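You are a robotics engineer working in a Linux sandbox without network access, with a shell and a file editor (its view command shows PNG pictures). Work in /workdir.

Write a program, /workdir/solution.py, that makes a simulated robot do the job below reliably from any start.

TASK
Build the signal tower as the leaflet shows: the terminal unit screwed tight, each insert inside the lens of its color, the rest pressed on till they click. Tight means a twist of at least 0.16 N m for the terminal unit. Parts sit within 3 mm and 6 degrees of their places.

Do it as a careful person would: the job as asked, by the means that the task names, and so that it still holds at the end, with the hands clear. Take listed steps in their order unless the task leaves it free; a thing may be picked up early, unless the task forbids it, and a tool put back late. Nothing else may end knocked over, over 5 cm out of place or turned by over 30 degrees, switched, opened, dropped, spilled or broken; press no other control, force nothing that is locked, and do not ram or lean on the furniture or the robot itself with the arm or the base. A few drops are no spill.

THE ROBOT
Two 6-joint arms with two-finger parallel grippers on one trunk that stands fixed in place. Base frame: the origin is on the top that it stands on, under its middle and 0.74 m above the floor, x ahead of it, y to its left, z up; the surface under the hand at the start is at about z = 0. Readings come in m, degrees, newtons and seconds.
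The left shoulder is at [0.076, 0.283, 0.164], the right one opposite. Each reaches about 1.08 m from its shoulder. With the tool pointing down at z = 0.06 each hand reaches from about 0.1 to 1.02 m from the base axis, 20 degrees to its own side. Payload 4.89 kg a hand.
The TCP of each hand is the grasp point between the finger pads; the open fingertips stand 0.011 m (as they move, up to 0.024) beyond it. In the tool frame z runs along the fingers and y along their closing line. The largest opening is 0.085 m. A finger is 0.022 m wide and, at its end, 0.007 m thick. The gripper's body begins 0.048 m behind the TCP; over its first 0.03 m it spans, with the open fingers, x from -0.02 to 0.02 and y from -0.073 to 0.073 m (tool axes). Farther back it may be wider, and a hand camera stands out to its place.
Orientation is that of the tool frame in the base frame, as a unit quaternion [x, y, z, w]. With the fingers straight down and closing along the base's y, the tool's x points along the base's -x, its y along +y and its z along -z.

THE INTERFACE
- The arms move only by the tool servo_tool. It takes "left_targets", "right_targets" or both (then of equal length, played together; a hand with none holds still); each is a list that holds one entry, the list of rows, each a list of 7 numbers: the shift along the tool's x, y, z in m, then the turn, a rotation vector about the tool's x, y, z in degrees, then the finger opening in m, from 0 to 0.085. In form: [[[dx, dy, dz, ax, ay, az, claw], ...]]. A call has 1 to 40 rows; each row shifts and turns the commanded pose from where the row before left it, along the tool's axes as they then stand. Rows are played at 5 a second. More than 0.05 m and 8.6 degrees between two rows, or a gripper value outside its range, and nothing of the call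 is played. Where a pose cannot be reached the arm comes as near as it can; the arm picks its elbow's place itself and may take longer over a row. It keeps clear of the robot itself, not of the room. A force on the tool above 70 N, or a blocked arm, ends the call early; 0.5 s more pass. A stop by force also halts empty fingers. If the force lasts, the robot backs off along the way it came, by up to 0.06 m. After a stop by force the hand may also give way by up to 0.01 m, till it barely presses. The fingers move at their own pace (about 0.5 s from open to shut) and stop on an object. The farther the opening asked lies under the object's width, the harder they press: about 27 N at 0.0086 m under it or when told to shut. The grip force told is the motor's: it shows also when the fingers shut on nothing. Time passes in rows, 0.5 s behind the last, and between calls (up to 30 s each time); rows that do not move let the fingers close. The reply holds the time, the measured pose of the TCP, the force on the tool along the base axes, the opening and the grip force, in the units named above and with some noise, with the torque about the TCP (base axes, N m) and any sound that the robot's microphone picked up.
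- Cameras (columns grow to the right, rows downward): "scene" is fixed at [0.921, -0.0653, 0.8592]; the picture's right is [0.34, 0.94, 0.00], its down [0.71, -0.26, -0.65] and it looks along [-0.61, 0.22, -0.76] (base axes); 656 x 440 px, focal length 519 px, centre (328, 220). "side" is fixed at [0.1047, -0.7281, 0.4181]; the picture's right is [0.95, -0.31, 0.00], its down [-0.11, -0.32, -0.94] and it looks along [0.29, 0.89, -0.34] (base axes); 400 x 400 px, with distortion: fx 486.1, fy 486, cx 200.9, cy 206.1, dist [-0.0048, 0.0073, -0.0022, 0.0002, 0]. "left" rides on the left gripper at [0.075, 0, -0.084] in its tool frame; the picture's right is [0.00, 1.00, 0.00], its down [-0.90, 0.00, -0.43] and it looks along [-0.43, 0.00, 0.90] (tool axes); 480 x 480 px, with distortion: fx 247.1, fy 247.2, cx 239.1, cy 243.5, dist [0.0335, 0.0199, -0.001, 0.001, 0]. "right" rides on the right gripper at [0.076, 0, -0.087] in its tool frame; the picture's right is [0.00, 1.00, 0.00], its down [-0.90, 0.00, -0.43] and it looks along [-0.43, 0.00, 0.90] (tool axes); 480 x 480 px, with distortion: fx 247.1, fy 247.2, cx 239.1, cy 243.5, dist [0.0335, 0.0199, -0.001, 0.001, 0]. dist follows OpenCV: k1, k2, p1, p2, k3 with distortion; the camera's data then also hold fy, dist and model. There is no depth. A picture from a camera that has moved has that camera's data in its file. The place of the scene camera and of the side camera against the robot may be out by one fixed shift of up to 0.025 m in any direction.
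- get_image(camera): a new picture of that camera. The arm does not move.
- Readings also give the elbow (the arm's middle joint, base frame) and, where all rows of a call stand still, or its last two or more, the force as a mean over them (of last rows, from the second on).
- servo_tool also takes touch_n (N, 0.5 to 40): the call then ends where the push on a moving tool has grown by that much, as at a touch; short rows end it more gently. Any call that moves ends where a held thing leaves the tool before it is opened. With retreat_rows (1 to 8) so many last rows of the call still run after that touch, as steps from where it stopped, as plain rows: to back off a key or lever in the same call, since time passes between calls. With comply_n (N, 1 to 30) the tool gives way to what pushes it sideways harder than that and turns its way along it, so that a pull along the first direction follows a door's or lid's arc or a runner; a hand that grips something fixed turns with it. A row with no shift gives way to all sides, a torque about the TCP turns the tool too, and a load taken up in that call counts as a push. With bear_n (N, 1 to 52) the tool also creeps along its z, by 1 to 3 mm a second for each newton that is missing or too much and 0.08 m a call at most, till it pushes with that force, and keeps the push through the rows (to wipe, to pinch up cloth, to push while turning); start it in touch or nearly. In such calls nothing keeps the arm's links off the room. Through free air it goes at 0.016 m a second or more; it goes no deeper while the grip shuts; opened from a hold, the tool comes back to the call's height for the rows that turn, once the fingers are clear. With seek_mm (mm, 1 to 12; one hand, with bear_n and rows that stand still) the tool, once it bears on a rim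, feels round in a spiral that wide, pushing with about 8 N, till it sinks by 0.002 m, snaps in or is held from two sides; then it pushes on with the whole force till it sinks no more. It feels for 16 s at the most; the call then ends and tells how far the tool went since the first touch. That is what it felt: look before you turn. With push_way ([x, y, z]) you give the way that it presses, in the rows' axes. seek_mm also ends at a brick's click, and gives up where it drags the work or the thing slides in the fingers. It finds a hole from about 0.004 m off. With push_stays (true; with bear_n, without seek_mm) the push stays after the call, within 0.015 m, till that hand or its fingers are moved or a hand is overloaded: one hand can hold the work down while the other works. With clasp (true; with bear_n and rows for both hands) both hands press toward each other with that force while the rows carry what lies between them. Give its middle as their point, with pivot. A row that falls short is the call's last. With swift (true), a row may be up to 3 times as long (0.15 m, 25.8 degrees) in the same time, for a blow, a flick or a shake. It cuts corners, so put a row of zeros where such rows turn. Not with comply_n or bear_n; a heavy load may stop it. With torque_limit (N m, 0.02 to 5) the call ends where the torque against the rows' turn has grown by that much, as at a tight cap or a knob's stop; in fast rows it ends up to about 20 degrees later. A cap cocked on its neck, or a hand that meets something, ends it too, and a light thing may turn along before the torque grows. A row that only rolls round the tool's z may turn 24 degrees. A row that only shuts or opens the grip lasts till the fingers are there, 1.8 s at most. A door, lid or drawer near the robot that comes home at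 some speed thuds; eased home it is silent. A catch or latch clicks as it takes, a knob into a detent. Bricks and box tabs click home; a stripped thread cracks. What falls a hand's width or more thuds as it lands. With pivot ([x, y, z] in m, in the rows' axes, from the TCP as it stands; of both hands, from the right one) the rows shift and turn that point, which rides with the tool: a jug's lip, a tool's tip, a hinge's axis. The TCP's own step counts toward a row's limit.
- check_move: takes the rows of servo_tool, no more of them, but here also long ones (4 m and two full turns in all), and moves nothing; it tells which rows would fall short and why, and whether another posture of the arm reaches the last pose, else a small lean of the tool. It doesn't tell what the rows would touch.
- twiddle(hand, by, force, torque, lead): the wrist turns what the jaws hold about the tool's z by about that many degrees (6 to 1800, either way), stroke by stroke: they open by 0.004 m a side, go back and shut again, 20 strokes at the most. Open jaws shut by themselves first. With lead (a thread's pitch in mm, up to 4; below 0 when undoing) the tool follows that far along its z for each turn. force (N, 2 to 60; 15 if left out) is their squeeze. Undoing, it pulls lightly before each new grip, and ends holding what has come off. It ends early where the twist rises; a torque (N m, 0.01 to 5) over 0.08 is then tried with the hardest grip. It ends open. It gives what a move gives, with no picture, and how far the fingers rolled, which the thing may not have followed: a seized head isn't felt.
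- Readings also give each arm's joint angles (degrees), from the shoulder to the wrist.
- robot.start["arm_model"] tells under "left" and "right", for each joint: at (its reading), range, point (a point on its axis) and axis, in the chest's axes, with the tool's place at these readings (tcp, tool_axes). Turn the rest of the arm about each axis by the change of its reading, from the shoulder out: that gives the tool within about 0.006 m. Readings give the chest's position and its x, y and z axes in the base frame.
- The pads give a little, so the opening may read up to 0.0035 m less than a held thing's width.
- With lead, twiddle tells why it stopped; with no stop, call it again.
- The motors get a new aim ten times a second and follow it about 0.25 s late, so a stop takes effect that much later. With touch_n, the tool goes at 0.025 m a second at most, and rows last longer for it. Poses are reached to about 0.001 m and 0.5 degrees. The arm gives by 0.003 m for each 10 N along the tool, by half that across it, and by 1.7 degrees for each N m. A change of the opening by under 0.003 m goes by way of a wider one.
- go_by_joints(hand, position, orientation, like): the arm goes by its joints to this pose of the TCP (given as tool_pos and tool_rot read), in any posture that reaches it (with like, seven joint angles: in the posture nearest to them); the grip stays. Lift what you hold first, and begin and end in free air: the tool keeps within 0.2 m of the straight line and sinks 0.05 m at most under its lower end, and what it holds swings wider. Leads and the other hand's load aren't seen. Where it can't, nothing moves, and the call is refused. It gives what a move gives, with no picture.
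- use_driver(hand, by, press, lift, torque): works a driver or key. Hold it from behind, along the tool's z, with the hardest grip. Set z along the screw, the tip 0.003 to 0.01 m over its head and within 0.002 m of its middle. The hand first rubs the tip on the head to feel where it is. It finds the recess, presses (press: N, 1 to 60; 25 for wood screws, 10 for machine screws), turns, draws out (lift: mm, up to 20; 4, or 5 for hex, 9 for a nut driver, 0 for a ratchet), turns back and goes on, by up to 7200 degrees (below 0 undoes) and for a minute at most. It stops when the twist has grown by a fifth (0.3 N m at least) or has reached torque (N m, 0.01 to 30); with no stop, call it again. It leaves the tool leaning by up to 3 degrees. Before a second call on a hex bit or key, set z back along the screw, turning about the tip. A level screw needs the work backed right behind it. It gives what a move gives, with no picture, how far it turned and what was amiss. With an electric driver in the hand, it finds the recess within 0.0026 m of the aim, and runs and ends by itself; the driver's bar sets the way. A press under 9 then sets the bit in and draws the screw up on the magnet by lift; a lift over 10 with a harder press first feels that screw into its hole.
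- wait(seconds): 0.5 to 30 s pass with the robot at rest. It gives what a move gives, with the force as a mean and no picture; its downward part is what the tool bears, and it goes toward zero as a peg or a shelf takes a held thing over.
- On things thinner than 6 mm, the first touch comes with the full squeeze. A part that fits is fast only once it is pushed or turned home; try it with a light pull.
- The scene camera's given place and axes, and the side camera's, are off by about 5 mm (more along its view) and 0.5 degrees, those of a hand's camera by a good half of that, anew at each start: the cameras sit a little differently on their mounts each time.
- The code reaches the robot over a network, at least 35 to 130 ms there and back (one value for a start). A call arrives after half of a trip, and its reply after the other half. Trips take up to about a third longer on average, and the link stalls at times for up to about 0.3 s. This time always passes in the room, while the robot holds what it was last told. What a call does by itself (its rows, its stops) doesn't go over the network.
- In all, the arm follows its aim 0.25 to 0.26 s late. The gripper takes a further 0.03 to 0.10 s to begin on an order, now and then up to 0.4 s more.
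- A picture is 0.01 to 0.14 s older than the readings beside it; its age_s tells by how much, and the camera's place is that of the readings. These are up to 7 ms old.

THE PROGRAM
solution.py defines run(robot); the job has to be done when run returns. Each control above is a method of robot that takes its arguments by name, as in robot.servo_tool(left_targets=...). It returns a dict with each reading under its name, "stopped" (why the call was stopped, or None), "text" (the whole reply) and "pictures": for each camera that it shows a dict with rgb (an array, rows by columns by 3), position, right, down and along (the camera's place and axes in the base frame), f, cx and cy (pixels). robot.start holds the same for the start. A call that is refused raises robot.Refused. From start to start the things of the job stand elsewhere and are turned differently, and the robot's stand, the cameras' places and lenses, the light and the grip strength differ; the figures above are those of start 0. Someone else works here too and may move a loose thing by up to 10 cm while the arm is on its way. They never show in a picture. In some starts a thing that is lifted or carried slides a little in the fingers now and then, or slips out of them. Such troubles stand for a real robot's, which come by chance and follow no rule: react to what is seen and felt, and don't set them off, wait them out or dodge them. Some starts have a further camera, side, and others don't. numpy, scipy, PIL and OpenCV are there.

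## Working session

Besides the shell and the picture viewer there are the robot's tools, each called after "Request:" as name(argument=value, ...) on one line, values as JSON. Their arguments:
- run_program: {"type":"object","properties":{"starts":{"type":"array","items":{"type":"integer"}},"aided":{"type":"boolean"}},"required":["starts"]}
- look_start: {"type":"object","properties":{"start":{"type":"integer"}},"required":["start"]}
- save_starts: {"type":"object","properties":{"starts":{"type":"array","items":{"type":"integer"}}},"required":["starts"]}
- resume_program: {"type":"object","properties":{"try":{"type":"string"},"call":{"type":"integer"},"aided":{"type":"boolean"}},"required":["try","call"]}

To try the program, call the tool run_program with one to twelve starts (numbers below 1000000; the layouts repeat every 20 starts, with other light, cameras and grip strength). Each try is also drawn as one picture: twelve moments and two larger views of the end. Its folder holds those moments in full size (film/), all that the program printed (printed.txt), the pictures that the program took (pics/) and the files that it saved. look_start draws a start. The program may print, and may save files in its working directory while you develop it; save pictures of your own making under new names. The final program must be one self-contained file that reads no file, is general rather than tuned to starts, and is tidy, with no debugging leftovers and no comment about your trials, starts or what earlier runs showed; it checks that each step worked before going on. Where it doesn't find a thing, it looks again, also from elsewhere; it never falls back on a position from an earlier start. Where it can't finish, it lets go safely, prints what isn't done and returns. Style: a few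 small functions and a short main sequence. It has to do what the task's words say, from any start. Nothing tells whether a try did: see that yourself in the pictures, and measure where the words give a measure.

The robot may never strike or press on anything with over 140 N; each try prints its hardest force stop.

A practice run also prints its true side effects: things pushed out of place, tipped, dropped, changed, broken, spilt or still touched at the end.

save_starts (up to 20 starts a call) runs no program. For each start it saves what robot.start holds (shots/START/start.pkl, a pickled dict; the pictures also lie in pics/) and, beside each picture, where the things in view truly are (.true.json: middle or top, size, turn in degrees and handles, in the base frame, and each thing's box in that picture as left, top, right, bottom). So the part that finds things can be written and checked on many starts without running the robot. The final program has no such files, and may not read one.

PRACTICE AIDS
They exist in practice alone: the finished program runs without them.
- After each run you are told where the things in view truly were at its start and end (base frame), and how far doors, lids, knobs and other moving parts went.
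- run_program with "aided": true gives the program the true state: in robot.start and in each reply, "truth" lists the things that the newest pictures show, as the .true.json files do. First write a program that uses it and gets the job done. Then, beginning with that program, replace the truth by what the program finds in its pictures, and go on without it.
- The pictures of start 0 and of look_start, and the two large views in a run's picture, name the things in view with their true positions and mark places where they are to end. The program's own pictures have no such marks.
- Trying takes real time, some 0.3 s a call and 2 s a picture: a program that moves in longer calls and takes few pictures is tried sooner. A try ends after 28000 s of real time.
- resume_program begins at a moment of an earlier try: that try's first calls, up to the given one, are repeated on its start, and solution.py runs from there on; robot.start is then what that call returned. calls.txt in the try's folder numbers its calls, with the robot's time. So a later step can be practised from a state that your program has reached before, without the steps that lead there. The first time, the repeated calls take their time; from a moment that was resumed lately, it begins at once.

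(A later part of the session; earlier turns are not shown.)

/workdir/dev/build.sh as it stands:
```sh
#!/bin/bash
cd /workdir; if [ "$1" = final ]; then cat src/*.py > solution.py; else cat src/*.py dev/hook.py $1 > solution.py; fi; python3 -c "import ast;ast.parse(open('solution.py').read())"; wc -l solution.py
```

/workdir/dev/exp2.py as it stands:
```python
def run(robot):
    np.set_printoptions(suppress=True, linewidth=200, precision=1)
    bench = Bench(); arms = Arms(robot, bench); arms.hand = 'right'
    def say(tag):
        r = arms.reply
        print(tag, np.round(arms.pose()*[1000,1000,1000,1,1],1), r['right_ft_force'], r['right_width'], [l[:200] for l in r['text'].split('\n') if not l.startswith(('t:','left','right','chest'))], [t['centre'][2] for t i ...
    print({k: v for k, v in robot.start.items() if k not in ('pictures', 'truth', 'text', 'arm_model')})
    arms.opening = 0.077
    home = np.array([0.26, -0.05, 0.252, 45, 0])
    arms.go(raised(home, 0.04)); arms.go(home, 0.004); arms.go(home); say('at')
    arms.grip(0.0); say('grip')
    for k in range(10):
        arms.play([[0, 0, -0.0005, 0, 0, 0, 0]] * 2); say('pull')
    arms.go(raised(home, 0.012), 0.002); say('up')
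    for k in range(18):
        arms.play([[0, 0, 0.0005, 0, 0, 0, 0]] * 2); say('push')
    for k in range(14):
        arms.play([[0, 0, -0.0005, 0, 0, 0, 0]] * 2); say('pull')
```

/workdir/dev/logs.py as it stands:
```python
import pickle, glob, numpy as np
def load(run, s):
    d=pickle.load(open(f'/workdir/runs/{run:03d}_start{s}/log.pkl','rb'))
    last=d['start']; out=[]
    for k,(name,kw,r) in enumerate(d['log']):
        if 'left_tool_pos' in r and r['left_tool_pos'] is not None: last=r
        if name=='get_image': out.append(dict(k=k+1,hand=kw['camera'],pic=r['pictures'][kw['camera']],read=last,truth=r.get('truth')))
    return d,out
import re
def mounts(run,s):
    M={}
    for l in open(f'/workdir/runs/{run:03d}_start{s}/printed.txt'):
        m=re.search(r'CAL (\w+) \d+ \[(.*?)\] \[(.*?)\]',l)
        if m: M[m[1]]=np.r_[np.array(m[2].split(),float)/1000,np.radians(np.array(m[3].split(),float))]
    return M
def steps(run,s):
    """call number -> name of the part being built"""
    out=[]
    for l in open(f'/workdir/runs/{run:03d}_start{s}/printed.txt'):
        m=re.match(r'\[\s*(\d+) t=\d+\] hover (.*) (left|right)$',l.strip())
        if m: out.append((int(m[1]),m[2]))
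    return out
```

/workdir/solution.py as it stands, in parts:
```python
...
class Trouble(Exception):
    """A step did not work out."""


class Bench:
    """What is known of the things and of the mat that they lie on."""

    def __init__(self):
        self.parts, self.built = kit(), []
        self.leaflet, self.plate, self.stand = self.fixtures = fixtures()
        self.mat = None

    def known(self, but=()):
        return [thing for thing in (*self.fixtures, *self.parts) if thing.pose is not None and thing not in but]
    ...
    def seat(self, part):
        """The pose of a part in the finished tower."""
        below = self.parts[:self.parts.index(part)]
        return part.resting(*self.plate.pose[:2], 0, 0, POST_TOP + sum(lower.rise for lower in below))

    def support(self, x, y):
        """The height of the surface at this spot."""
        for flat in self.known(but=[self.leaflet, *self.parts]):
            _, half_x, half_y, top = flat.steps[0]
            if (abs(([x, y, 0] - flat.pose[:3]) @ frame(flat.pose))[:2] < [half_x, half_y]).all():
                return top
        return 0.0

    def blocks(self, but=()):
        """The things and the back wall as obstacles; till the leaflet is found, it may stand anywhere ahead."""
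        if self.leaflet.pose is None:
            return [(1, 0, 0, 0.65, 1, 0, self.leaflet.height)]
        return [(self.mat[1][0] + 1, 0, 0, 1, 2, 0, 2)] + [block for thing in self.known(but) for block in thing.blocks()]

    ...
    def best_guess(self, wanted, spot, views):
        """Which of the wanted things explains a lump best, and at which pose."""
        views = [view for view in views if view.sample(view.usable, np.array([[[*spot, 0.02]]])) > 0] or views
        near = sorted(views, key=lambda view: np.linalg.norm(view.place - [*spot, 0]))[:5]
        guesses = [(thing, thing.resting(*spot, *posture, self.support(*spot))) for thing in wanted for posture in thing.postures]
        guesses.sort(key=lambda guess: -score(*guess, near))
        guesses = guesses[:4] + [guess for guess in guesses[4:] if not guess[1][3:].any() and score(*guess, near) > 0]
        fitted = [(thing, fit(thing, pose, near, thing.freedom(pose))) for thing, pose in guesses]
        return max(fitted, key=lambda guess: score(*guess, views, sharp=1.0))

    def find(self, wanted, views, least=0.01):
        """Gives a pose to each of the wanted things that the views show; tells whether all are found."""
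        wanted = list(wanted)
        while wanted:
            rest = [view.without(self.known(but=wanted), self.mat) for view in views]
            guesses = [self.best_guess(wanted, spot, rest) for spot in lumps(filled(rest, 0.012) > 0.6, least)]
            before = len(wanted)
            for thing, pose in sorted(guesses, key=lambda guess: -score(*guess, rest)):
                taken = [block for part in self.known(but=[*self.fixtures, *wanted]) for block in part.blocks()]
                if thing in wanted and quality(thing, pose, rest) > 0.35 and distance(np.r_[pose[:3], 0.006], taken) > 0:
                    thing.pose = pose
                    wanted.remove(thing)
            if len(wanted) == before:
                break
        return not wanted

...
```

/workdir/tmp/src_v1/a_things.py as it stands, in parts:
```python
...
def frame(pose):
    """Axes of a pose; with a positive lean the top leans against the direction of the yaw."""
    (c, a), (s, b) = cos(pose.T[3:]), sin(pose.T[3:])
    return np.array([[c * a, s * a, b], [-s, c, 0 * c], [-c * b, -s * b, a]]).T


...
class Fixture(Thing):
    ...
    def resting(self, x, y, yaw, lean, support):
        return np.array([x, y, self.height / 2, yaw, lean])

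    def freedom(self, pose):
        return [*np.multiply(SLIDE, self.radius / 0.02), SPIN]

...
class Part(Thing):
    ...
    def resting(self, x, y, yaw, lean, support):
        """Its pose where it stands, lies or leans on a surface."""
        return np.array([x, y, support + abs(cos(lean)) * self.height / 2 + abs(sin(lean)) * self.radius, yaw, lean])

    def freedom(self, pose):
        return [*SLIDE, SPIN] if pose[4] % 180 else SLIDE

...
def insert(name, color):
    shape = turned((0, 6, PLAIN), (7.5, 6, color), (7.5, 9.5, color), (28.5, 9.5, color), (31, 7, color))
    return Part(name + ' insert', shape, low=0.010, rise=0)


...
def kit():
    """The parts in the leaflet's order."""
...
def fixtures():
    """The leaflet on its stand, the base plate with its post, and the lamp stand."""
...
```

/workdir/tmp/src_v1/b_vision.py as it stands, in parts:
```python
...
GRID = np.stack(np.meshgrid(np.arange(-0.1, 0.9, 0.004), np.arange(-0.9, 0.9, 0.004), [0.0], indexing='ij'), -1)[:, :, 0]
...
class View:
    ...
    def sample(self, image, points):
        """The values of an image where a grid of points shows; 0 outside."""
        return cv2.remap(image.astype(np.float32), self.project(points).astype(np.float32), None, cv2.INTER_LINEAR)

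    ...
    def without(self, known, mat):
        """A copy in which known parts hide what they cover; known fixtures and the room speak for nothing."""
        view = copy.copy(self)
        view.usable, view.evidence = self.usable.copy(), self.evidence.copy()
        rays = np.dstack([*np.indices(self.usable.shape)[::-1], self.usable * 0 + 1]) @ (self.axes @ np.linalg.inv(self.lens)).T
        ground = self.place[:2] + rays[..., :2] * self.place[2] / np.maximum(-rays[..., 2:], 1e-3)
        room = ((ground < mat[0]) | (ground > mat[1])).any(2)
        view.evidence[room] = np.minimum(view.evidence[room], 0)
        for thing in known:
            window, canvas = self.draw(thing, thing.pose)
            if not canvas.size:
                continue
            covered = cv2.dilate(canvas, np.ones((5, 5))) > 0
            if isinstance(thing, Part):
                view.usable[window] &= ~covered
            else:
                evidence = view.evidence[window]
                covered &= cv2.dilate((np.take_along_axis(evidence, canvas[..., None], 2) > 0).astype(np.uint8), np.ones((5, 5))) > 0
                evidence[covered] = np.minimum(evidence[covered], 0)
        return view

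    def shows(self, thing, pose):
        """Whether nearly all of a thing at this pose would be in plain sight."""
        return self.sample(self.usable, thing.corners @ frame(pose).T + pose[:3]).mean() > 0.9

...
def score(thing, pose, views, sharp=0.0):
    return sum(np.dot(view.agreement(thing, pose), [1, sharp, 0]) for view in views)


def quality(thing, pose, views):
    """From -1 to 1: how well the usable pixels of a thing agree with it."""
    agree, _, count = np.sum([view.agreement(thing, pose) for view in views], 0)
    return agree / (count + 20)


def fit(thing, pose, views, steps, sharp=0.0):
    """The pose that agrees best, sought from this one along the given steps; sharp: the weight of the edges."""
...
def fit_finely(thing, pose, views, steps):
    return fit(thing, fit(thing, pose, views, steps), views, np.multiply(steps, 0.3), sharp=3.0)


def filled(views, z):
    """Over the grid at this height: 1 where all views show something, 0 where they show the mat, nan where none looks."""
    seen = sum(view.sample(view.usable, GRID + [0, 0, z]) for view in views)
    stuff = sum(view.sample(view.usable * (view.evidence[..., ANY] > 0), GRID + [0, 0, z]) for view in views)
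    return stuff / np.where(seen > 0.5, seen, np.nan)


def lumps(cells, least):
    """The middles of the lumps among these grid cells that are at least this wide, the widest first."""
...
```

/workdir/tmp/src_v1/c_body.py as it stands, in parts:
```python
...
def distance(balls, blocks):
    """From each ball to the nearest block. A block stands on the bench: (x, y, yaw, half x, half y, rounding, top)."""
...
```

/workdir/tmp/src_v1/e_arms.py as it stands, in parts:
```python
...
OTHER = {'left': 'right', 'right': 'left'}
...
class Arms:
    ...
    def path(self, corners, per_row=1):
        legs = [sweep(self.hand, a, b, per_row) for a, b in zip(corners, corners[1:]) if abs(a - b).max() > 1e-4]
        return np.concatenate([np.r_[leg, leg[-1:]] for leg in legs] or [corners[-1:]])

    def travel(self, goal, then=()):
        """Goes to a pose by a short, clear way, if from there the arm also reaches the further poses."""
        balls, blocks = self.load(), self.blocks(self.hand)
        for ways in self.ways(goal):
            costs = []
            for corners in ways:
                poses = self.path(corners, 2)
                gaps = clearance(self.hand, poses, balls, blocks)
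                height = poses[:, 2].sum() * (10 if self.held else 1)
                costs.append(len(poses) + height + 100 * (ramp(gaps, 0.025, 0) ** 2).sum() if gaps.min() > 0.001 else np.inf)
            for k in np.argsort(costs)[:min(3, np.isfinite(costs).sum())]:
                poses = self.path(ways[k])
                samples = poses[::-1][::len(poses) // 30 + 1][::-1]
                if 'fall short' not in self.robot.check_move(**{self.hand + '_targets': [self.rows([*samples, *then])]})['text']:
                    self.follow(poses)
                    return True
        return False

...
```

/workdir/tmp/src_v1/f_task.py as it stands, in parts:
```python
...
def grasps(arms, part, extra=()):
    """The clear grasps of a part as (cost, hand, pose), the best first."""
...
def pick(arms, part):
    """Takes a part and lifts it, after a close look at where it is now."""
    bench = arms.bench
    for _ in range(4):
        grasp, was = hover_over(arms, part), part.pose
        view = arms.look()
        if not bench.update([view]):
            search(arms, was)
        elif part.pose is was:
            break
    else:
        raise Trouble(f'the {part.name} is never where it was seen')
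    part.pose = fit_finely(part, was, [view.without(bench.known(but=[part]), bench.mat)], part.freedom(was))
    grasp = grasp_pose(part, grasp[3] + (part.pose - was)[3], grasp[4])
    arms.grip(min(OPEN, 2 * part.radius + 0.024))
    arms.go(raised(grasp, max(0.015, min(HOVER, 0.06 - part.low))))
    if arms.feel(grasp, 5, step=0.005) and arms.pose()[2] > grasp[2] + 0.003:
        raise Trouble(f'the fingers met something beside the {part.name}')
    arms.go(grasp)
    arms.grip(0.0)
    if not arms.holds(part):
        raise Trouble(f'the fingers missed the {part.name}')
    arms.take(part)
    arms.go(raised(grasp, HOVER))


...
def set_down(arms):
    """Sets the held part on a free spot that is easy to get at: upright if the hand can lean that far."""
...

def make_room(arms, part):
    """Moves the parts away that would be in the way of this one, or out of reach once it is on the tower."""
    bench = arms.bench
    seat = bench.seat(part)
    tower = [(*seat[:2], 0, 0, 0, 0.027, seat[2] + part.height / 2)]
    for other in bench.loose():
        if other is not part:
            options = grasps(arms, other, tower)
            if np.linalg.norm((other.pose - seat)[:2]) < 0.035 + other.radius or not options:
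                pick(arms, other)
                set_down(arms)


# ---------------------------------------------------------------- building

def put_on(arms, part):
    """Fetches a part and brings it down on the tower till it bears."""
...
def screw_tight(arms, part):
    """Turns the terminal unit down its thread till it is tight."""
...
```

View /workdir/start0/pics/000_scene.png

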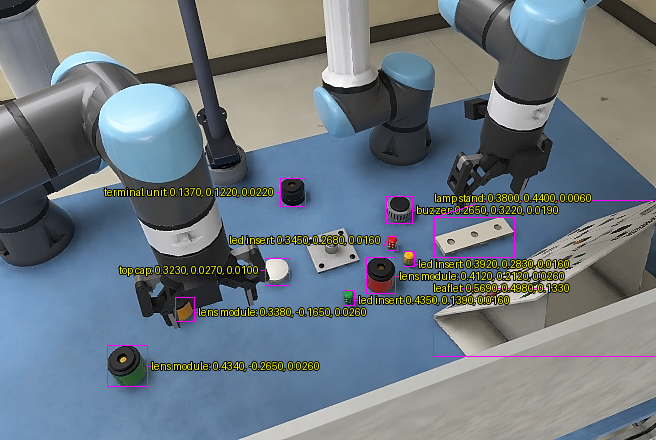

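```bash
cd /workdir && cat > tmp/k1.py <<'E'
import sys; sys.path.insert(0,'dev')
from logs import *
import collections, re
C=collections.Counter()
for run,ss in ((15,range(10)),(18,(0,20))):
  for s in ss:
    d,P=load(run,s)
    for name,kw,r in d['log']:
        if name=='check_move': C[('check',re.sub(r'[-\d.]+','#',r['text'])[:330])]+=1
        elif r.get('stopped'): C[(name,re.sub(r'[-\d.]+','#',r['stopped'])[:330])]+=1
        if 'heard' in r['text']: C[('heard',repr(r.get('heard')))]+=1
        if 'seek_mm' in kw: ex=r
for k,v in C.most_common(): print(v,k)
print([k for k in ex]); print(ex['text'][-600:])
E
python3 tmp/k1.py; cat runs/018_start0/out.txt | grep -v pull | grep -v push | cut -c1-330 | head -40
```

```text
terminal unit (0.0045, 0) feel t 29.7 [313.9 151.4  72.1  90.2   0.3] [0.2, -0.3, 0.3] 0.0536 ["stopped in row 5 (right hand): the force on the tool changed by as much as was asked; the commanded pose now lies on the row's line, as far along as the tool got"] [ 4.   3.  14.5] 1
   seek t 34.9 [310.  148.   64.2  90.2  -0.2] [0.3, -0.4, 0.4] 0.0536 ['the right tool went since the first touch: [-0.0039, -0.0034, -0.0077]', 'stopped in row 2 (right hand): it sank and bears again, or is held from two sides; the commanded pose is now the measured one'] [0.  0.  6.5] 0
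   up t 36.7 [309.9 148.2  84.   90.2  -0.2] [0.2, 0.2, -0.7] 0.0536 [] [ 0.   0.  25.5] 0
terminal unit (0, -0.0035) feel t 42.4 [309.9 147.6  64.8  89.8   0.2] [-0.3, -0.1, 0.9] 0.0536 ["stopped in row 8 (right hand): the force on the tool changed by as much as was asked; the commanded pose now lies on the row's line, as far along as the tool got"] [0.  0.  6.5] 0
   seek t 47.7 [309.9 147.8  64.7  89.8  -0.3] [-0.2, -0.4, 1.3] 0.0536 ['the right tool went since the first touch: [-0.0001, 0.0002, 0.0]', 'stopped in row 2 (right hand): it sank and bears again, or is held from two sides; the commanded pose is now the measured one'] [0.  0.  6.5] 0
   up t 49.5 [309.9 147.7  84.8  89.8  -0.2] [0.2, -0.3, -0.6] 0.0536 [] [ 0.   0.  26.5] 0
terminal unit (0.002, 0.001) feel t 54.6 [312.1 151.6  72.4  90.4  -0.2] [-0.5, 0.3, 0.8] 0.0536 ["stopped in row 5 (right hand): the force on the tool changed by as much as was asked; the commanded pose now lies on the row's line, as far along as the tool got"] [ 2.   4.  14.5] 0
   seek t 59.5 [310.  148.   64.7  90.3   0.1] [-0.7, -0.1, 1.1] 0.0536 ['the right tool went since the first touch: [-0.0019, -0.0036, -0.0079]', 'stopped in row 2 (right hand): it sank and bears again, or is held from two sides; the commanded pose is now the measured one'] [0.  0.  6.5] 0
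   up t 61.3 [310.  148.   84.2  90.3   0.1] [0.9, -0.4, -1.7] 0.0536 [] [ 0.   0.  25.5] 0
terminal unit (0, 0) feel t 66.6 [309.9 149.6  70.7  89.8  -0.1] [-0.1, -1.0, -0.5] 0.0536 ["stopped in row 6 (right hand): the force on the tool changed by as much as was asked; the commanded pose now lies on the row's line, as far along as the tool got"] [ 0.   2.  12.5] 0
   seek t 69.3 [310.  147.9  64.7  89.8   0.2] [-0.6, 0.5, 0.6] 0.0536 ['the right tool went since the first touch: [0.0001, -0.0018, -0.0056]', 'stopped in row 2 (right hand): it sank and bears again, or is held from two sides; the commanded pose is now the measured one'] [0.  0.  6.5] 0
   released t 70.3 [310.  147.9  64.6  89.8   0.2] [-0.3, -0.3, -0.3] 0.0775 [] [0.  0.  6.5] 0
   screwed t 145.4 [309.8 149.9  59.4 -28.4   0.1] [-0.1, 0.2, -0.4] 0.0852 [] [0.  0.  0.5] 0
   top 0.0000 t 152.5 [310.6 149.1 127.5 -28.4  -0.4] [0.1, 0.4, -0.4] 0.0 [] [0.  0.  0.5] 0
green insert (0.0045, 0) feel t 174.3 [315.4 150.4 106.5 105.    0.2] [-0.5, -0.1, 0.8] 0.0186 ["stopped in row 9 (right hand): the force on the tool changed by as much as was asked; the commanded pose now lies on the row's line, as far along as the tool got"] [5.  3.  7.5] 0
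   seek t 180.5 [311.2 147.5  99.5 105.    0. ] [-0.3, 0.8, 0.7] 0.0186 ['the right tool went since the first touch: [-0.0042, -0.003, -0.0069]', 'stopped in row 2 (right hand): it sank and bears again, or is held from two sides; the commanded pose is now the measured one'] [1.  0.  0.5] 0
   up t 182.3 [311.3 147.4 119.  105.    0.1] [0.1, -0.7, 0.1] 0.0186 [] [ 1.   0.  19.5] 0
green insert (0, -0.0035) feel t 188.8 [310.3 147.   99.4 105.    0.4] [0.3, -0.4, 1.0] 0.0186 ["stopped in row 12 (right hand): the force on the tool changed by as much as was asked; the commanded pose now lies on the row's line, as far along as the tool got"] [ 0.  -1.   0.5] 1
   seek t 194.4 [309.6 148.2  99.4 105.4  -0.5] [1.0, -0.5, 0.5] 0.0186 ['the right tool went since the first touch: [-0.0008, 0.0013, 0.0003]', 'stopped in row 2 (right hand): it sank and bears again, or is held from two sides; the commanded pose is now the measured one'] [-1.   0.   0.5] 1
   up t 196.3 [309.4 148.2 118.9 105.4  -0.3] [0.1, 1.1, -0.2] 0.0186 [] [-1.   0.  19.5] 1
green insert (0.002, 0.001) feel t 202.2 [311.9 151.  106.3 104.6   0.2] [0.3, -0.4, 0.1] 0.0186 ["stopped in row 8 (right hand): the force on the tool changed by as much as was asked; the commanded pose now lies on the row's line, as far along as the tool got"] [1.  3.  7.5] 0
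   seek t 207.6 [310.9 148.3  99.3 105.2   0.1] [-0.8, -0.5, 0.9] 0.0186 ['the right tool went since the first touch: [-0.001, -0.0027, -0.0069]', 'stopped in row 2 (right hand): it sank and bears again, or is held from two sides; the commanded pose is now the measured one'] [0.  1.  0.5] 0
   up t 209.4 [310.7 148.1 118.9 105.1  -0.1] [-1.2, -0.1, -0.3] 0.0186 [] [ 0.   0.  19.5] 0
green insert (0, 0) feel t 215.3 [310.2 150.  105.9 105.    0.1] [-0.4, -0.6, 0.2] 0.0186 ["stopped in row 10 (right hand): the force on the tool changed by as much as was asked; the commanded pose now lies on the row's line, as far along as the tool got"] [0.  2.  6.5] 0
   seek t 218.9 [310.6 148.2  99.5 104.9   0.3] [-0.1, 0.1, 0.7] 0.0186 ['the right tool went since the first touch: [0.0004, -0.0018, -0.0064]', 'stopped in row 2 (right hand): it sank and bears again, or is held from two sides; the commanded pose is now the measured one'] [0.  0.  0.5] 0
   released t 219.9 [310.6 148.1  99.4 104.9   0.2] [-0.4, 0.5, 0.3] 0.0436 [] [0.  0.  0.5] 0
   top -0.0001 t 226.6 [310.1 149.4 151.  105.   -0. ] [0.2, -0.1, -0.5] 0.0001 [] [0.  0.  0.5] 0
green lens (0.0045, 0) feel t 250.1 [314.6 149.9 108.7  45.   -0.4] [0.2, 1.0, -0.1] 0.0529 ["stopped in row 10 (right hand): the force on the tool changed by as much as was asked; the commanded pose now lies on the row's line, as far along as the tool got"] [6.  1.  6.5] 0
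   seek t 256.7 [309.5 148.7 102.6  45.   -0.2] [0.3, -0.3, 0.5] 0.0529 ['the right tool went since the first touch: [-0.0055, -0.0013, -0.0061]', 'heard: snap', 'stopped in row 2 (right hand): it sank and bears again, or is held from two sides; the commanded pose is now the measured one'] [1.  0.  0.5] 2
   up t 263.4 [309.2 148.5 127.2  45.   -0.2] [-0.3, 0.0, -0.3] 0.0529 [] [ 1.   0.  25.5] 2
green lens (0, -0.0035) feel t 269.6 [309.6 148.  106.1  45.   -0.2] [-1.7, 4.0, -0.9] 0.0531 ["stopped in row 11 (right hand): the force on the tool changed by as much as was asked; the commanded pose now lies on the row's line, as far along as the tool got"] [1.  0.  4.5] 2
   seek t 275.4 [308.8 148.8 102.2  45.    0.1] [-1.3, 0.1, -0.5] 0.053 ['the right tool went since the first touch: [-0.0007, 0.0006, -0.0036]', 'heard: snap', 'stopped in row 2 (right hand): it sank and bears again, or is held from two sides; the commanded pose is now the measured one'] [0.  0.  0.5] 1
   up t 282.1 [308.7 148.5 127.3  45.    0.1] [0.2, 0.2, -0.4] 0.053 [] [ 0.   0.  25.5] 1
green lens (0.002, 0.001) feel t 287.9 [312.2 150.7 108.6  45.1   0.2] [0.9, 1.0, 0.1] 0.053 ["stopped in row 9 (right hand): the force on the tool changed by as much as was asked; the commanded pose now lies on the row's line, as far along as the tool got"] [4.  2.  6.5] 1
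   seek t 295.7 [309.2 148.7 102.5  45.    0.7] [0.3, 1.0, 2.5] 0.053 ['the right tool went since the first touch: [-0.003, -0.0021, -0.0059]', 'heard: snap', 'stopped in row 2 (right hand): it sank and bears again, or is held from two sides; the commanded pose is now the measured one'] [1.  0.  0.5] 2
   up t 311.7 [309.  148.3 118.6  45.    0.6] [-0.2, 0.0, -0.1] 0.053 ['heard: pop'] [ 0.   0.  17.5] 2
green lens (0, 0) feel t 317.7 [309.5 149.2 106.6  45.   -0.2] [-0.1, -1.1, -0.6] 0.053 ["stopped in row 10 (right hand): the force on the tool changed by as much as was asked; the commanded pose now lies on the row's line, as far along as the tool got"] [1.  1.  4.5] 3
   seek t 322.8 [309.1 148.9 102.1  44.9   1.1] [-0.8, -0.8, 0.5] 0.053 ['the right tool went since the first touch: [-0.0006, -0.0011, -0.0042]', 'heard: snap', 'stopped in row 2 (right hand): it sank and bears again, or is held from two sides; the commanded pose is now the measured one'] [0.  0.  0.5] 1
   released t 328.9 [309.4 148.7 106.8  44.9   1. ] [-0.1, 0.3, 0.3] 0.0771 [] [1.  0.  6.5] 1
   top 0.0008 t 335.6 [310.  148.8 170.9  44.9   0. ] [1.2, -0.3, 0.4] 0.0 [] [0.  0.  0.5] 1Traceback (most recent call last):
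  File "/workdir/tmp/k1.py", line 7, in <module>
    d,P=load(run,s)
        ~~~~^^^^^^^
  File "/workdir/dev/logs.py", line 3, in load
    d=pickle.load(open(f'/workdir/runs/{run:03d}_start{s}/log.pkl','rb'))
                  ~~~~^^^^^^^^^^^^^^^^^^^^^^^^^^^^^^^^^^^^^^^^^^^^^^^^^^
FileNotFoundError: [Errno 2] No such file or directory: '/workdir/runs/018_start0/log.pkl'
```

```bash
cd /workdir && cat tmp/t2.py dev/data.py; ls runs/015_start0 runs/015_start0/film | head -40
```

```text
import sys; sys.path.insert(0,'dev')
from mod import *; from data import *
import time
NAME={'insert':'led insert','lens':'lens module','unit':'terminal unit','buzzer':'buzzer','cap':'top cap','leaflet':'leaflet','stand':'lamp stand'}
for s in map(int,sys.argv[1:]):
    log,T=survey(s); vs=[view_of(e) for e in log]; b=Bench(); t0=time.time()
    b.measure_mat(vs[:5]); b.find([b.leaflet],vs[:5],0.14); t1=time.time(); b.find([b.plate],vs[:5],0.07); b.find([b.stand],vs[:5],0.035); t2=time.time(); b.find(b.parts,vs); t3=time.time()
    print(s,'edges',np.round(b.mat,3).tolist(),'time %.1f %.1f %.1f'%(t1-t0,t2-t1,t3-t2), 'plate',np.round(b.plate.pose,3))
    out=[]
    for th in (*b.fixtures,*b.parts):
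        n=NAME.get(th.name.split()[-1])
        if th.pose is None: out.append(th.name+' MISSING'); continue
        if n is None: continue
        t=min((t for t in T if t['name']==n),key=lambda t:np.linalg.norm(t['centre']-th.pose[:3]))
        e=np.round((th.pose[:3]-t['centre'])*1000).astype(int).tolist()
        out.append(f"{th.name[:3]}{th.name.split()[-1][:1]} {e} q{quality(th,th.pose,vs):.2f}"+(f" yaw {th.pose[3]-90-t['yaw']:.0f}" if th in b.fixtures else '')+(f" LEAN {th.pose[3:].round()}" if th.pose[4] else ''))
    print('   ','; '.join(out))
import pickle, glob, numpy as np, re, json
def survey(s):
    f=glob.glob(f'/workdir/runs/01[23]_start{s}/log.pkl')[0]
    log=pickle.load(open(f,'rb')); T={}
    for g in glob.glob(f'/workdir/shots/{s}/pics/*.true.json'):
        j=json.load(open(g)); j=j if isinstance(j,list) else j.get('things',j)
        for t in j: T[(t['name'],*np.round(t['centre'][:2],2))]=t
    for e in log:
        for t in e['truth']: T[(t['name'],*np.round(t['centre'][:2],2))]=t
    return log, list(T.values())
runs/015_start0:
calls.txt
film
film.png
log.pkl
pics
printed.txt
solution.py

runs/015_start0/film:
00_0s.png
01_19s.png
02_37s.png
03_64s.png
04_86s.png
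05_133s.png
06_223s.png
07_263s.png
08_307s.png
09_361s.png
10_426s.png
11_476s.png
```

```bash
cd /workdir && sed -i 's/,(18,(0,20)))/,)/' tmp/k1.py && sed -i "s/if 'seek_mm' in kw: ex=r/if 'heard' in r['text']: ex=r/" tmp/k1.py && python3 tmp/k1.py
```

```text
527 ('check', 'every row is in reach')
136 ('servo_tool', "stopped in row # (right hand): the force on the tool changed by as much as was asked; the commanded pose now lies on the row's line, as far along as the tool got")
51 ('heard', "'snap'")
25 ('servo_tool', "stopped in row # (left hand): the force on the tool changed by as much as was asked; the commanded pose now lies on the row's line, as far along as the tool got")
13 ('check', "left hand would fall short: row # (row #: the arm would meet the robot's body; short by # m and # degrees; no clear posture reaches the last pose from here; it does with the tool turned by [#, #, #] degrees about the base axes)")
12 ('check', "left hand would fall short: row #, #, # (row #: the arm would meet the robot's body; short by # m and # degrees; no clear posture reaches the last pose from here; it does with the tool turned by [#, #, #] degrees about the base axes)")
10 ('twiddle', 'the twist at the wrist rose to the torque asked for')
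7 ('check', "right hand would fall short: row # (row #: the arm would meet the robot's body; short by # m and # degrees; no clear posture reaches the last pose from here; it does with the tool turned by [#, #, #] degrees about the base axes)")
7 ('check', "right hand would fall short: row #, #, #, #, #, # (row #: the arm would meet the robot's body; short by # m and # degrees; no clear posture reaches the last pose from here; it does with the tool turned by [#, #, #] degrees about the base axes)")
7 ('check', "left hand would fall short: row #, #, #, # (row #: the arm would meet the robot's body; short by # m and # degrees; no clear posture reaches the last pose from here; it does with the tool turned by [#, #, #] degrees about the base axes)")
3 ('servo_tool', 'stopped in row # (right hand): the held thing left the tool; the commanded pose is now the measured one')
2 ('check', "right hand would fall short: row #, #, #, #, # (row #: the arm would meet the robot's body; short by # m and # degrees; no clear posture reaches the last pose from here; it does with the tool turned by [#, #, #] degrees about the base axes)")
2 ('check', "right hand would fall short: row #, #, # (row #: the arm would meet the robot's body; short by # m and # degrees; no clear posture reaches the last pose from here; it does with the tool turned by [#, #, #] degrees about the base axes)")
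2 ('heard', "'pop'")
2 ('check', "left hand would fall short: row #, #, #, #, # (row #: the arm would meet the robot's body; short by # m and # degrees; no clear posture reaches the last pose from here; it does with the tool turned by [#, #, #] degrees about the base axes)")
1 ('check', "left hand would fall short: row #, # (row #: the arm would meet the robot's body; short by # m and # degrees; no clear posture reaches the last pose from here; it does with the tool turned by [#, #, #] degrees about the base axes)")
1 ('check', "left hand would fall short: row #, #, #, #, #, # (row #: the arm would meet the robot's body; short by # m and # degrees; no clear posture reaches the last pose from here; it does with the tool turned by [#, #, #] degrees about the base axes)")
1 ('servo_tool', 'stopped in row # (left hand): the held thing left the tool; the commanded pose is now the measured one')
1 ('servo_tool', 'stopped in row # (left hand): the arm was blocked (forearm on something outside); the commanded pose is now the measured one')
['stopped', 'text', 't', 'left_tool_pos', 'left_tool_rot', 'left_ft_force', 'left_wrist_torque', 'left_width', 'left_finger_force', 'left_joint angles', 'left_elbow', 'right_tool_pos', 'right_tool_rot', 'right_ft_force', 'right_wrist_torque', 'right_width', 'right_finger_force', 'right_joint angles', 'right_elbow', "right joints allow a turn about the tool's z of", 'chest position', 'chest axes', 'heard', 'truth', 'pictures']

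left_joint angles: [-165.3, -18.1, 0.0, 100.1, 82.1, 90.2, -20.4]
left_elbow: [0.1905, 0.395, 0.57]
right_tool_pos: [0.26, 0.1006, 0.2515]
right_tool_rot: [-0.501, 0.866, -0.002, 0.003]
right_ft_force: [0.0, -3.2, 11.6]
right_wrist_torque: [-0.2, -0.09, 0.01]
right_width: 0.0534
right_finger_force: 38.6
right_joint angles: [55.3, 8.1, 0.0, 95.4, 103.7, 90.4, -4.8]
right_elbow: [0.0902, -0.3684, 0.587]
right joints allow a turn about the tool's z of: [180.0, -170.0]
chest position: [0.0001, 0.0002, 0.164]
chest axes: [[1.0, 0.0, 0.0001], [0.0, 1.0, 0.0001], [-0.0001, -0.0001, 1.0]]
heard: snap
```

```bash
cd /workdir && (python3 tmp/t2.py 0 1 2 3 4 5 6 7 8 9 > tmp/base_a.txt & python3 tmp/t2.py 10 11 12 13 14 15 16 17 18 19 > tmp/base_b.txt; wait); cat tmp/base_a.txt tmp/base_b.txt | grep -v edges | cut -c1-330
```

```text
    leal [-3, -6, -1] q0.96 yaw -0; lams [-2, -7, 0] q0.94 yaw 0; teru [202, -287, -1] q0.66; grei [-2, -2, -1] q0.76; grel [-3, 0, -1] q0.63; ambi [-1, -3, -1] q0.57; ambl [-272, -89, -1] q0.42; redi [-1, -3, -1] q0.80; redl [-2, -1, -1] q0.65; buzb [1, -3, -1] q0.71; topc [-1, -2, 0] q0.79
    leal [5, 1, -1] q0.94 yaw 1; lams [7, -2, 0] q0.79 yaw -0; teru [1, 0, -1] q0.62; grei [1, -1, -1] q0.52; grel [2, -4, -1] q0.60; ambi [2, 0, -1] q0.48; ambl [1, 0, -1] q0.48; redi [2, -9, -1] q0.61; redl [5, -2, -1] q0.54; buzb [1, -2, -1] q0.57; topc [-1, 0, 0] q0.74
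    leal [2, 0, -1] q0.98 yaw 1; lams [0, 0, 0] q0.95 yaw 0; teru [0, 1, -1] q0.72; grei [0, -1, -1] q0.84; grel [0, -1, -1] q0.73; ambi [-2, 0, -1] q0.77; ambl [0, -1, -1] q0.68; redi [-1, -1, -1] q0.80; redl [0, -3, -1] q0.71; buzb [1, 0, -1] q0.64; topc [0, -1, 0] q0.84
    leal [-6, -5, -1] q0.89 yaw 0; lams [-5, -4, 0] q0.84 yaw -1; teru [-1, 2, -1] q0.60; grei [-2, 0, -1] q0.61; grel [1, 1, -1] q0.54; ambi [-3, 2, -1] q0.45; ambl [-1, -3, -1] q0.49; redi [1, 0, -1] q0.45; redl [0, 1, -1] q0.54; buzb [-5, 3, -1] q0.77; topc [-5, -1, 0] q0.85
    leal [1, -4, -1] q0.97 yaw 0; lams [0, -3, 0] q0.92 yaw 0; teru [2, 0, -1] q0.73; grei [1, 0, -1] q0.79; grel [-1, -2, -1] q0.75; ambi [0, -2, -1] q0.59; ambl [-1, 2, -1] q0.67; redi [0, -1, -1] q0.81; redl [0, -1, -1] q0.71; buzb [2, 2, -1] q0.65; topc [0, -1, 0] q0.83
    leal [4, 3, -1] q0.98 yaw 0; lams [3, 6, 0] q0.93 yaw 0; teru [3, 1, -1] q0.68; grei [3, 0, -1] q0.50; grel [1, 1, -1] q0.51; ambi [2, 5, -1] q0.62; ambl [7, 0, -1] q0.56; redi [2, 6, -1] q0.65; redl [1, 2, -1] q0.58; buzb [4, 2, -1] q0.35; topc [7, 1, 0] q0.85
    leal [7, 0, -1] q0.98 yaw 0; lams [7, 0, 0] q0.72 yaw -0; teru [3, 2, 5] q0.60 LEAN [188.  90.]; grei [-3, -5, -1] q0.37; green lens MISSING; ambi [-6, -3, -1] q0.39; ambl [2, 2, -1] q0.41; red insert MISSING; redl [0, 4, -1] q0.50; buzb [-3, 5, -1] q0.35; topc [2, -7, 0] q0.76
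    leal [-3, 3, -1] q0.95 yaw 1; lams [-4, 3, 0] q0.81 yaw -0; teru [-1, 3, -1] q0.62; grei [3, 1, -1] q0.43; grel [-1, 4, -1] q0.58; ambi [0, 3, -1] q0.57; ambl [1, 3, -1] q0.53; redi [3, 2, -1] q0.53; redl [2, 1, -1] q0.59; buzb [0, 5, -1] q0.48; topc [2, 4, 0] q0.76
    leal [2, -1, -1] q0.97 yaw 0; lams [1, 0, 0] q0.96 yaw 0; teru [1, 2, -1] q0.64; grei [3, 2, -1] q0.87; grel [1, 2, -1] q0.69; ambi [2, 2, -1] q0.69; ambl [0, 1, -1] q0.68; redi [2, 0, -1] q0.84; redl [1, 1, -1] q0.75; buzb [3, -1, -1] q0.66; topc [0, -1, 0] q0.89
    leal [0, 3, -1] q0.95 yaw 1; lams [-1, 3, 0] q0.96 yaw -0; teru [0, 1, -1] q0.63; grei [0, 1, 0] q0.66 LEAN [97. 90.]; grel [0, 4, -1] q0.71; ambi [0, 1, -1] q0.56; ambl [2, 2, -1] q0.63; redi [0, -1, -1] q0.78; redl [3, 1, -1] q0.67; buzb [-2, 1, -1] q0.55; topc [-1, 0, 0] q0.87
    leal [-2, -4, -1] q0.98 yaw -0; lams [-2, -3, 0] q0.96 yaw -0; teru [-2, 0, -1] q0.49; grei [-1, -2, -1] q0.75; grel [-4, -2, -1] q0.69; ambi [-1, -2, -1] q0.56; ambl [-2, -2, -1] q0.56; redi [-1, -2, -1] q0.73; redl [-2, -2, -1] q0.68; buzzer MISSING; topc [-3, -1, 0] q0.82
    leal [-2, 6, -1] q0.95 yaw 1; lams [-4, 4, 0] q0.88 yaw 0; teru [2, 3, -1] q0.68; grei [3, 4, -1] q0.54; grel [1, 3, -1] q0.62; ambi [0, 3, -1] q0.48; ambl [0, 1, -1] q0.58; redi [2, 1, -1] q0.60; redl [-1, 0, -1] q0.69; buzb [-2, 3, -1] q0.62; topc [3, 1, 0] q0.77
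    leal [0, -4, -1] q0.97 yaw -0; lams [0, -3, 0] q0.96 yaw -0; teru [-1, -2, -1] q0.74; grei [-1, -2, -1] q0.79; grel [1, -1, -1] q0.75; ambi [0, 0, -1] q0.69; ambl [-2, -1, -1] q0.69; red insert MISSING; redl [-1, -1, -1] q0.73; buzb [-1, -1, -1] q0.77; topc [-2, -2, 0] q0.89
    leal [0, 2, -1] q0.96 yaw -0; lams [1, 1, 0] q0.96 yaw 0; teru [-2, 2, -1] q0.67; grei [1, 1, -1] q0.84; grel [0, 0, -1] q0.59; ambi [0, 1, -1] q0.67; ambl [-4, -1, -1] q0.55; redi [1, 4, -1] q0.83; redl [1, 2, -1] q0.71; buzb [-1, 2, -1] q0.49; topc [1, 1, 0] q0.90
    leal [-3, -4, -1] q0.95 yaw -1; lams [-2, -5, 0] q0.89 yaw 0; teru [-1, -2, -1] q0.59; green insert MISSING; grel [-3, -2, -1] q0.65; ambi [-2, -4, -1] q0.46; ambl [-3, 0, -1] q0.51; redi [-1, -3, -1] q0.58; redl [-2, -4, -1] q0.63; buzb [-1, -3, -1] q0.52; topc [0, -4, 0] q0.82
    leal [2, 0, -1] q0.96 yaw -0; lams [2, 0, 0] q0.96 yaw 0; teru [-1, 1, -1] q0.66; grei [1, -1, -1] q0.84; grel [-1, 1, -1] q0.68; ambi [2, -1, -1] q0.65; ambl [1, 1, -1] q0.67; redi [0, 1, -1] q0.91; redl [2, 2, -1] q0.83; buzb [1, -1, -1] q0.72; topc [-1, -1, 0] q0.81
    leal [2, 4, -1] q0.97 yaw 1; lams [2, 3, 0] q0.96 yaw -0; teru [2, 1, -1] q0.73; grei [3, 1, -1] q0.78; grel [3, 0, -1] q0.73; ambi [3, 0, -1] q0.58; ambl [3, 2, -1] q0.50; redi [2, 2, -1] q0.73; redl [3, 1, -1] q0.71; buzb [4, 0, -1] q0.62; topc [3, -1, 0] q0.86
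    leal [1, -3, -1] q0.97 yaw 1; lams [2, -4, 0] q0.91 yaw 1; teru [0, 0, -1] q0.67; grei [1, 0, -1] q0.71; grel [2, -1, -1] q0.62; ambi [1, -2, -1] q0.56; ambl [-4, -1, -1] q0.48; redi [0, 2, -1] q0.60; redl [-2, -2, -1] q0.62; buzb [-1, 0, -1] q0.44; topc [-2, 0, 0] q0.69
    leal [3, -4, -1] q0.98 yaw 0; lams [2, -3, 0] q0.88 yaw -0; teru [-3, -3, -1] q0.52; grei [-1, 0, -1] q0.69; grel [-2, -5, -1] q0.63; ambi [-3, -3, -1] q0.67; ambl [0, -2, -1] q0.60; redi [-1, -3, -1] q0.65; redl [0, -2, -1] q0.63; buzb [1, -2, -1] q0.50; topc [1, -2, 0] q0.78
    leal [-4, 5, -1] q0.96 yaw 0; lams [-3, 3, 0] q0.91 yaw -0; teru [2, 2, -1] q0.63; grei [0, 0, -1] q0.72; grel [0, 2, -1] q0.66; ambi [-1, 1, -1] q0.64; ambl [-2, 2, -1] q0.61; redi [0, 1, -1] q0.70; redl [3, 2, -1] q0.72; buzb [2, 2, -1] q0.61; topc [-2, 0, 0] q0.83
```

```bash
cd /workdir && python3 - <<'E'
import re
p='src/b_vision.py'; s=open(p).read()
old=s[s.index("            covered = cv2.dilate(canvas"):s.index("        return view\n\n    def shows")]
new='''            evidence = view.evidence[window]
            agreeing = (np.take_along_axis(evidence, canvas[..., None], 2) > 0).astype(np.uint8)
            covered = (cv2.dilate(canvas, np.ones((5, 5))) > 0) & (cv2.dilate(agreeing, np.ones((5, 5))) > 0)
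            if isinstance(thing, Part):
                view.usable[window] &= ~covered
            else:
                evidence[covered] = np.minimum(evidence[covered], 0)
'''
s=s.replace(old,new)
open(p,'w').write(s)
E
cat > src/d_bench.py <<'E'
# ---------------------------------------------------------------- what is where

POST_TOP, SPIGOT = 0.030, 0.007


class Trouble(Exception):
    """A step did not work out."""


class Bench:
    """What is known of the things and of the mat that they lie on."""

    def __init__(self):
        self.parts, self.built = kit(), []
        self.leaflet, self.plate, self.stand = self.fixtures = fixtures()
        self.mat = None

    def known(self, but=()):
        return [thing for thing in (*self.fixtures, *self.parts) if thing.pose is not None and thing not in but]

    def loose(self):
        return [part for part in self.parts if part not in self.built]

    def missing(self):
        return [part for part in self.loose() if part.pose is None]

    def seat(self, part):
        """The pose of a part in the finished tower."""
        below = self.parts[:self.parts.index(part)]
        return part.resting(*self.plate.pose[:2], 0, 0, POST_TOP + sum(lower.rise for lower in below))

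    def support(self, x, y):
        """The height of the surface at this spot."""
        if self.plate.pose is not None and np.hypot(*([x, y] - self.plate.pose[:2])) < 0.02:
            return POST_TOP + sum(part.rise for part in self.built) + SPIGOT
        for flat in self.known(but=[self.leaflet, *self.parts]):
            _, half_x, half_y, top = flat.steps[0]
            if (abs(([x, y, 0] - flat.pose[:3]) @ frame(flat.pose))[:2] < [half_x, half_y]).all():
                return top
        return 0.0

    def blocks(self, but=()):
        """The things and the back wall as obstacles; till the leaflet is found, it may stand anywhere ahead."""
        if self.leaflet.pose is None:
            return [(1, 0, 0, 0.65, 1, 0, self.leaflet.height)]
        return [(self.mat[1][0] + 1, 0, 0, 1, 2, 0, 2)] + [block for thing in self.known(but) for block in thing.blocks()]

    def measure_mat(self, views):
        patches, _ = ndimage.label(ndimage.binary_opening(filled(views, 0) < 0.5, iterations=2))
        cells = GRID[patches == np.bincount(patches[patches > 0]).argmax()][:, :2]
        self.mat = cells.min(0) + 0.005, cells.max(0) - 0.005

    def best_guess(self, wanted, spot, views):
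        """Which of the wanted things explains a lump best, and at which pose."""
        views = [view for view in views if view.sample(view.usable, np.array([[[*spot, 0.02]]])) > 0] or views
        near = sorted(views, key=lambda view: np.linalg.norm(view.place - [*spot, 0]))[:5]
        guesses = [(thing, thing.resting(*spot, *posture, self.support(*spot))) for thing in wanted for posture in thing.postures]
        guesses.sort(key=lambda guess: -score(*guess, near))
        guesses = guesses[:4] + [guess for guess in guesses[4:] if not guess[1][3:].any() and score(*guess, near) > 0]
        fitted = [(thing, fit(thing, pose, near, thing.freedom(pose))) for thing, pose in guesses]
        return max(fitted, key=lambda guess: score(*guess, views, sharp=1.0))

    def find(self, wanted, views, least=0.01):
        """Gives a pose to each of the wanted things that the views show; tells whether all are found."""
        wanted, tower = list(wanted), [] if self.plate.pose is None else [self.plate.pose[:2]]
        while wanted:
            rest = [view.without(self.known(but=wanted), self.mat) for view in views]
            guesses = [self.best_guess(wanted, spot, rest) for spot in lumps(filled(rest, 0.012) > 0.6, least) + tower]
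            before = len(wanted)
            for thing, pose in sorted(guesses, key=lambda guess: -score(*guess, rest)):
                taken = [block for part in self.known(but=[*self.fixtures, *wanted]) for block in part.blocks()]
                free = distance(np.r_[pose[:2], pose[2] + 0.006, 0.006], taken) > 0
                if thing in wanted and free and quality(thing, pose, rest) > 0.35:
                    thing.pose = pose
                    wanted.remove(thing)
            if len(wanted) == before:
                break
        return not wanted

    def confirm(self, part, views):
        """The exact pose of a part if the views show it where it was, else None."""
        rest = [view.without(self.known(but=[part]), self.mat) for view in views]
        pose = fit_finely(part, part.pose, rest, part.freedom(part.pose))
        return pose if quality(part, pose, rest) > 0.25 and np.linalg.norm((pose - part.pose)[:3]) < 0.008 else None

    def update(self, views):
        """Forgets the loose parts that are gone from where they were, and seeks the missing ones."""
        for part in self.known(but=[*self.fixtures, *self.built]):
            plain = any(view.without(self.known(but=[part]), self.mat).shows(part, part.pose) for view in views)
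            if plain and self.confirm(part, views) is None:
                part.pose = None
        return self.find(self.missing(), views)


E
(python3 tmp/t2.py 0 1 2 3 4 5 6 7 8 9 > tmp/new_a.txt & python3 tmp/t2.py 10 11 12 13 14 15 16 17 18 19 > tmp/new_b.txt; wait); cat tmp/new_a.txt tmp/new_b.txt | grep -v edges | cut -c60-330
```

```text
yaw 0; teru [202, -287, -1] q0.66; grei [-2, -2, -1] q0.76; grel [-3, 0, -1] q0.63; ambi [-1, -3, -1] q0.57; ambl [-272, -89, -1] q0.42; redi [-1, -3, -1] q0.80; redl [-2, -1, -1] q0.65; buzb [1, -3, -1] q0.71; topc [-1, -2, 0] q0.79
-0; teru [1, 0, -1] q0.62; grei [1, -1, -1] q0.52; grel [2, -4, -1] q0.60; ambi [2, 0, -1] q0.48; ambl [1, 0, -1] q0.48; redi [2, -9, -1] q0.61; redl [5, -2, -1] q0.54; buzb [1, -2, -1] q0.57; topc [-1, 0, 0] q0.74
; teru [0, 1, -1] q0.72; grei [0, -1, -1] q0.84; grel [0, -1, -1] q0.73; ambi [-2, 0, -1] q0.77; ambl [0, -1, -1] q0.68; redi [-1, -1, -1] q0.80; redl [0, -3, -1] q0.71; buzb [1, 0, -1] q0.64; topc [0, -1, 0] q0.84
aw -1; teru [-1, 2, -1] q0.60; grei [-2, 0, -1] q0.61; grel [1, 1, -1] q0.54; ambi [-3, 2, -1] q0.45; ambl [-1, -3, -1] q0.49; redi [1, 0, -1] q0.45; redl [0, 1, -1] q0.54; buzb [-5, 3, -1] q0.77; topc [-5, -1, 0] q0.85
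 0; teru [2, 0, -1] q0.73; grei [1, 0, -1] q0.79; grel [-1, -2, -1] q0.75; ambi [0, -2, -1] q0.59; ambl [-1, 2, -1] q0.67; redi [0, -1, -1] q0.81; redl [0, -1, -1] q0.71; buzb [2, 2, -1] q0.65; topc [0, -1, 0] q0.83
; teru [3, 1, -1] q0.68; grei [3, 0, -1] q0.50; grel [1, 1, -1] q0.51; ambi [2, 5, -1] q0.62; ambl [7, 0, -1] q0.56; redi [2, 6, -1] q0.65; redl [1, 2, -1] q0.58; buzb [4, 2, -1] q0.35; topc [7, 1, 0] q0.85
0; teru [3, 2, 5] q0.60 LEAN [188.  90.]; grei [-3, -5, -1] q0.37; green lens MISSING; ambi [-6, -3, -1] q0.39; ambl [2, 2, -1] q0.41; red insert MISSING; redl [0, 4, -1] q0.50; buzb [-3, 5, -1] q0.35; topc [2, -7, 0] q0.76
 -0; teru [-1, 3, -1] q0.62; grei [3, 1, -1] q0.43; grel [-1, 4, -1] q0.58; ambi [0, 3, -1] q0.57; ambl [1, 3, -1] q0.53; redi [3, 2, -1] q0.53; redl [2, 1, -1] q0.59; buzb [0, 5, -1] q0.48; topc [2, 4, 0] q0.76
0; teru [1, 2, -1] q0.64; grei [3, 2, -1] q0.87; grel [1, 2, -1] q0.69; ambi [2, 2, -1] q0.69; ambl [0, 1, -1] q0.68; redi [2, 0, -1] q0.84; redl [1, 1, -1] q0.75; buzb [3, -1, -1] q0.66; topc [0, -1, 0] q0.89
-0; teru [0, 1, -1] q0.63; grei [0, 1, 0] q0.66 LEAN [97. 90.]; grel [0, 4, -1] q0.71; ambi [0, 1, -1] q0.56; ambl [2, 2, -1] q0.63; redi [0, -1, -1] q0.78; redl [3, 1, -1] q0.67; buzb [-2, 1, -1] q0.55; topc [-1, 0, 0] q0.87
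yaw -0; teru [-2, 0, -1] q0.49; grei [-1, -2, -1] q0.75; grel [-4, -2, -1] q0.69; ambi [-1, -2, -1] q0.56; ambl [-2, -2, -1] q0.56; redi [-1, -2, -1] q0.73; redl [-2, -2, -1] q0.68; buzzer MISSING; topc [-3, -1, 0] q0.82
 0; teru [2, 3, -1] q0.68; grei [3, 4, -1] q0.54; grel [1, 3, -1] q0.62; ambi [0, 3, -1] q0.48; ambl [0, 1, -1] q0.58; redi [2, 1, -1] q0.60; redl [-1, 0, -1] q0.69; buzb [-2, 3, -1] q0.62; topc [3, 1, 0] q0.77
w -0; teru [-1, -2, -1] q0.74; grei [-1, -2, -1] q0.79; grel [1, -1, -1] q0.75; ambi [0, 0, -1] q0.69; ambl [-2, -1, -1] q0.69; red insert MISSING; redl [-1, -1, -1] q0.73; buzb [-1, -1, -1] q0.77; topc [-2, -2, 0] q0.89
0; teru [-2, 2, -1] q0.67; grei [1, 1, -1] q0.84; grel [0, 0, -1] q0.59; ambi [0, 1, -1] q0.67; ambl [-4, -1, -1] q0.55; redi [1, 4, -1] q0.83; redl [1, 2, -1] q0.71; buzb [-1, 2, -1] q0.49; topc [1, 1, 0] q0.90
yaw 0; teru [-1, -2, -1] q0.59; green insert MISSING; grel [-3, -2, -1] q0.65; ambi [-2, -4, -1] q0.46; ambl [-3, 0, -1] q0.51; redi [-1, -3, -1] q0.58; redl [-2, -4, -1] q0.63; buzb [-1, -3, -1] q0.52; topc [0, -4, 0] q0.82
0; teru [-1, 1, -1] q0.66; grei [1, -1, -1] q0.84; grel [-1, 1, -1] q0.68; ambi [2, -1, -1] q0.65; ambl [1, 1, -1] q0.67; redi [0, 1, -1] q0.91; redl [2, 2, -1] q0.83; buzb [1, -1, -1] q0.72; topc [-1, -1, 0] q0.81
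0; teru [2, 1, -1] q0.73; grei [3, 1, -1] q0.78; grel [3, 0, -1] q0.73; ambi [3, 0, -1] q0.58; ambl [3, 2, -1] q0.50; redi [2, 2, -1] q0.73; redl [3, 1, -1] q0.71; buzb [4, 0, -1] q0.62; topc [3, -1, 0] q0.86
 1; teru [0, 0, -1] q0.67; grei [1, 0, -1] q0.71; grel [2, -1, -1] q0.62; ambi [1, -2, -1] q0.56; ambl [-4, -1, -1] q0.48; redi [0, 2, -1] q0.60; redl [-2, -2, -1] q0.62; buzb [-1, 0, -1] q0.44; topc [-2, 0, 0] q0.69
 -0; teru [-3, -3, -1] q0.52; grei [-1, 0, -1] q0.69; grel [-2, -5, -1] q0.63; ambi [-3, -3, -1] q0.67; ambl [0, -2, -1] q0.60; redi [-1, -3, -1] q0.65; redl [0, -2, -1] q0.63; buzb [1, -2, -1] q0.50; topc [1, -2, 0] q0.78
 -0; teru [2, 2, -1] q0.63; grei [0, 0, -1] q0.72; grel [0, 2, -1] q0.66; ambi [-1, 1, -1] q0.64; ambl [-2, 2, -1] q0.61; redi [0, 1, -1] q0.70; redl [3, 2, -1] q0.72; buzb [2, 2, -1] q0.61; topc [-2, 0, 0] q0.83
```

```bash
cd /workdir && python3 - <<'E'
p='src/f_task.py'; s=open(p).read()
def rep(a,b):
    global s
    assert s.count(a)==1,(s.count(a),a); s=s.replace(a,b)
rep("for arms.hand in ('right', 'left'):","for arms.hand in OTHER:")
rep("    arms.hand = 'right'\n","")
rep("""    bench.update([view])
    part.pose = bench.confirm(part, [view]) if part.pose is was else part.pose
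    if part.pose is None or np.linalg.norm((part.pose - was)[:3]) > 0.008 or abs(part.pose[4] - was[4]) > 10:
""","""    part.pose = seen = bench.confirm(part, [view])
    bench.update([view])
    if seen is None or part.pose is not seen:
""")
rep(s[s.index("def make_room"):s.index("# ---------------------------------------------------------------- building")],'''def in_the_way(arms, part):
    """A loose part that keeps the hand from this one or from the tower, or that the tower is going to hide."""
    seat = arms.bench.seat(part)
    tower = [(*seat[:2], 0, 0, 0, 0.027, seat[2] + part.height / 2)]
    for other in arms.bench.loose()[1:]:
        at_part = np.linalg.norm((other.pose - part.pose)[:2]) < 0.1 and not grasps(arms, part)
        at_tower = np.linalg.norm((other.pose - seat)[:2]) < 0.05 + other.radius
        options = len(grasps(arms, other))
        if options and (at_part or at_tower or len(grasps(arms, other, tower)) < min(8, options / 2)):
            return other
    return None


''')
rep(s[s.index("            if make_room(arms, part):"):s.index("        except (Trouble, arms.robot.Refused) as trouble:\n            print(f'{trouble}; trying")],'''            other = in_the_way(arms, part)
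            if other:
                pick(arms, other)
                set_down(arms)
                continue
            put_on(arms, part)
            if not bench.built:
                screw_tight(arms, part)
            check_home(arms, part)
            part.pose = bench.seat(part)
            bench.built.append(part)
            return
''')
open(p,'w').write(s)
E
dev/build.sh
```

```text
1095 solution.py
```

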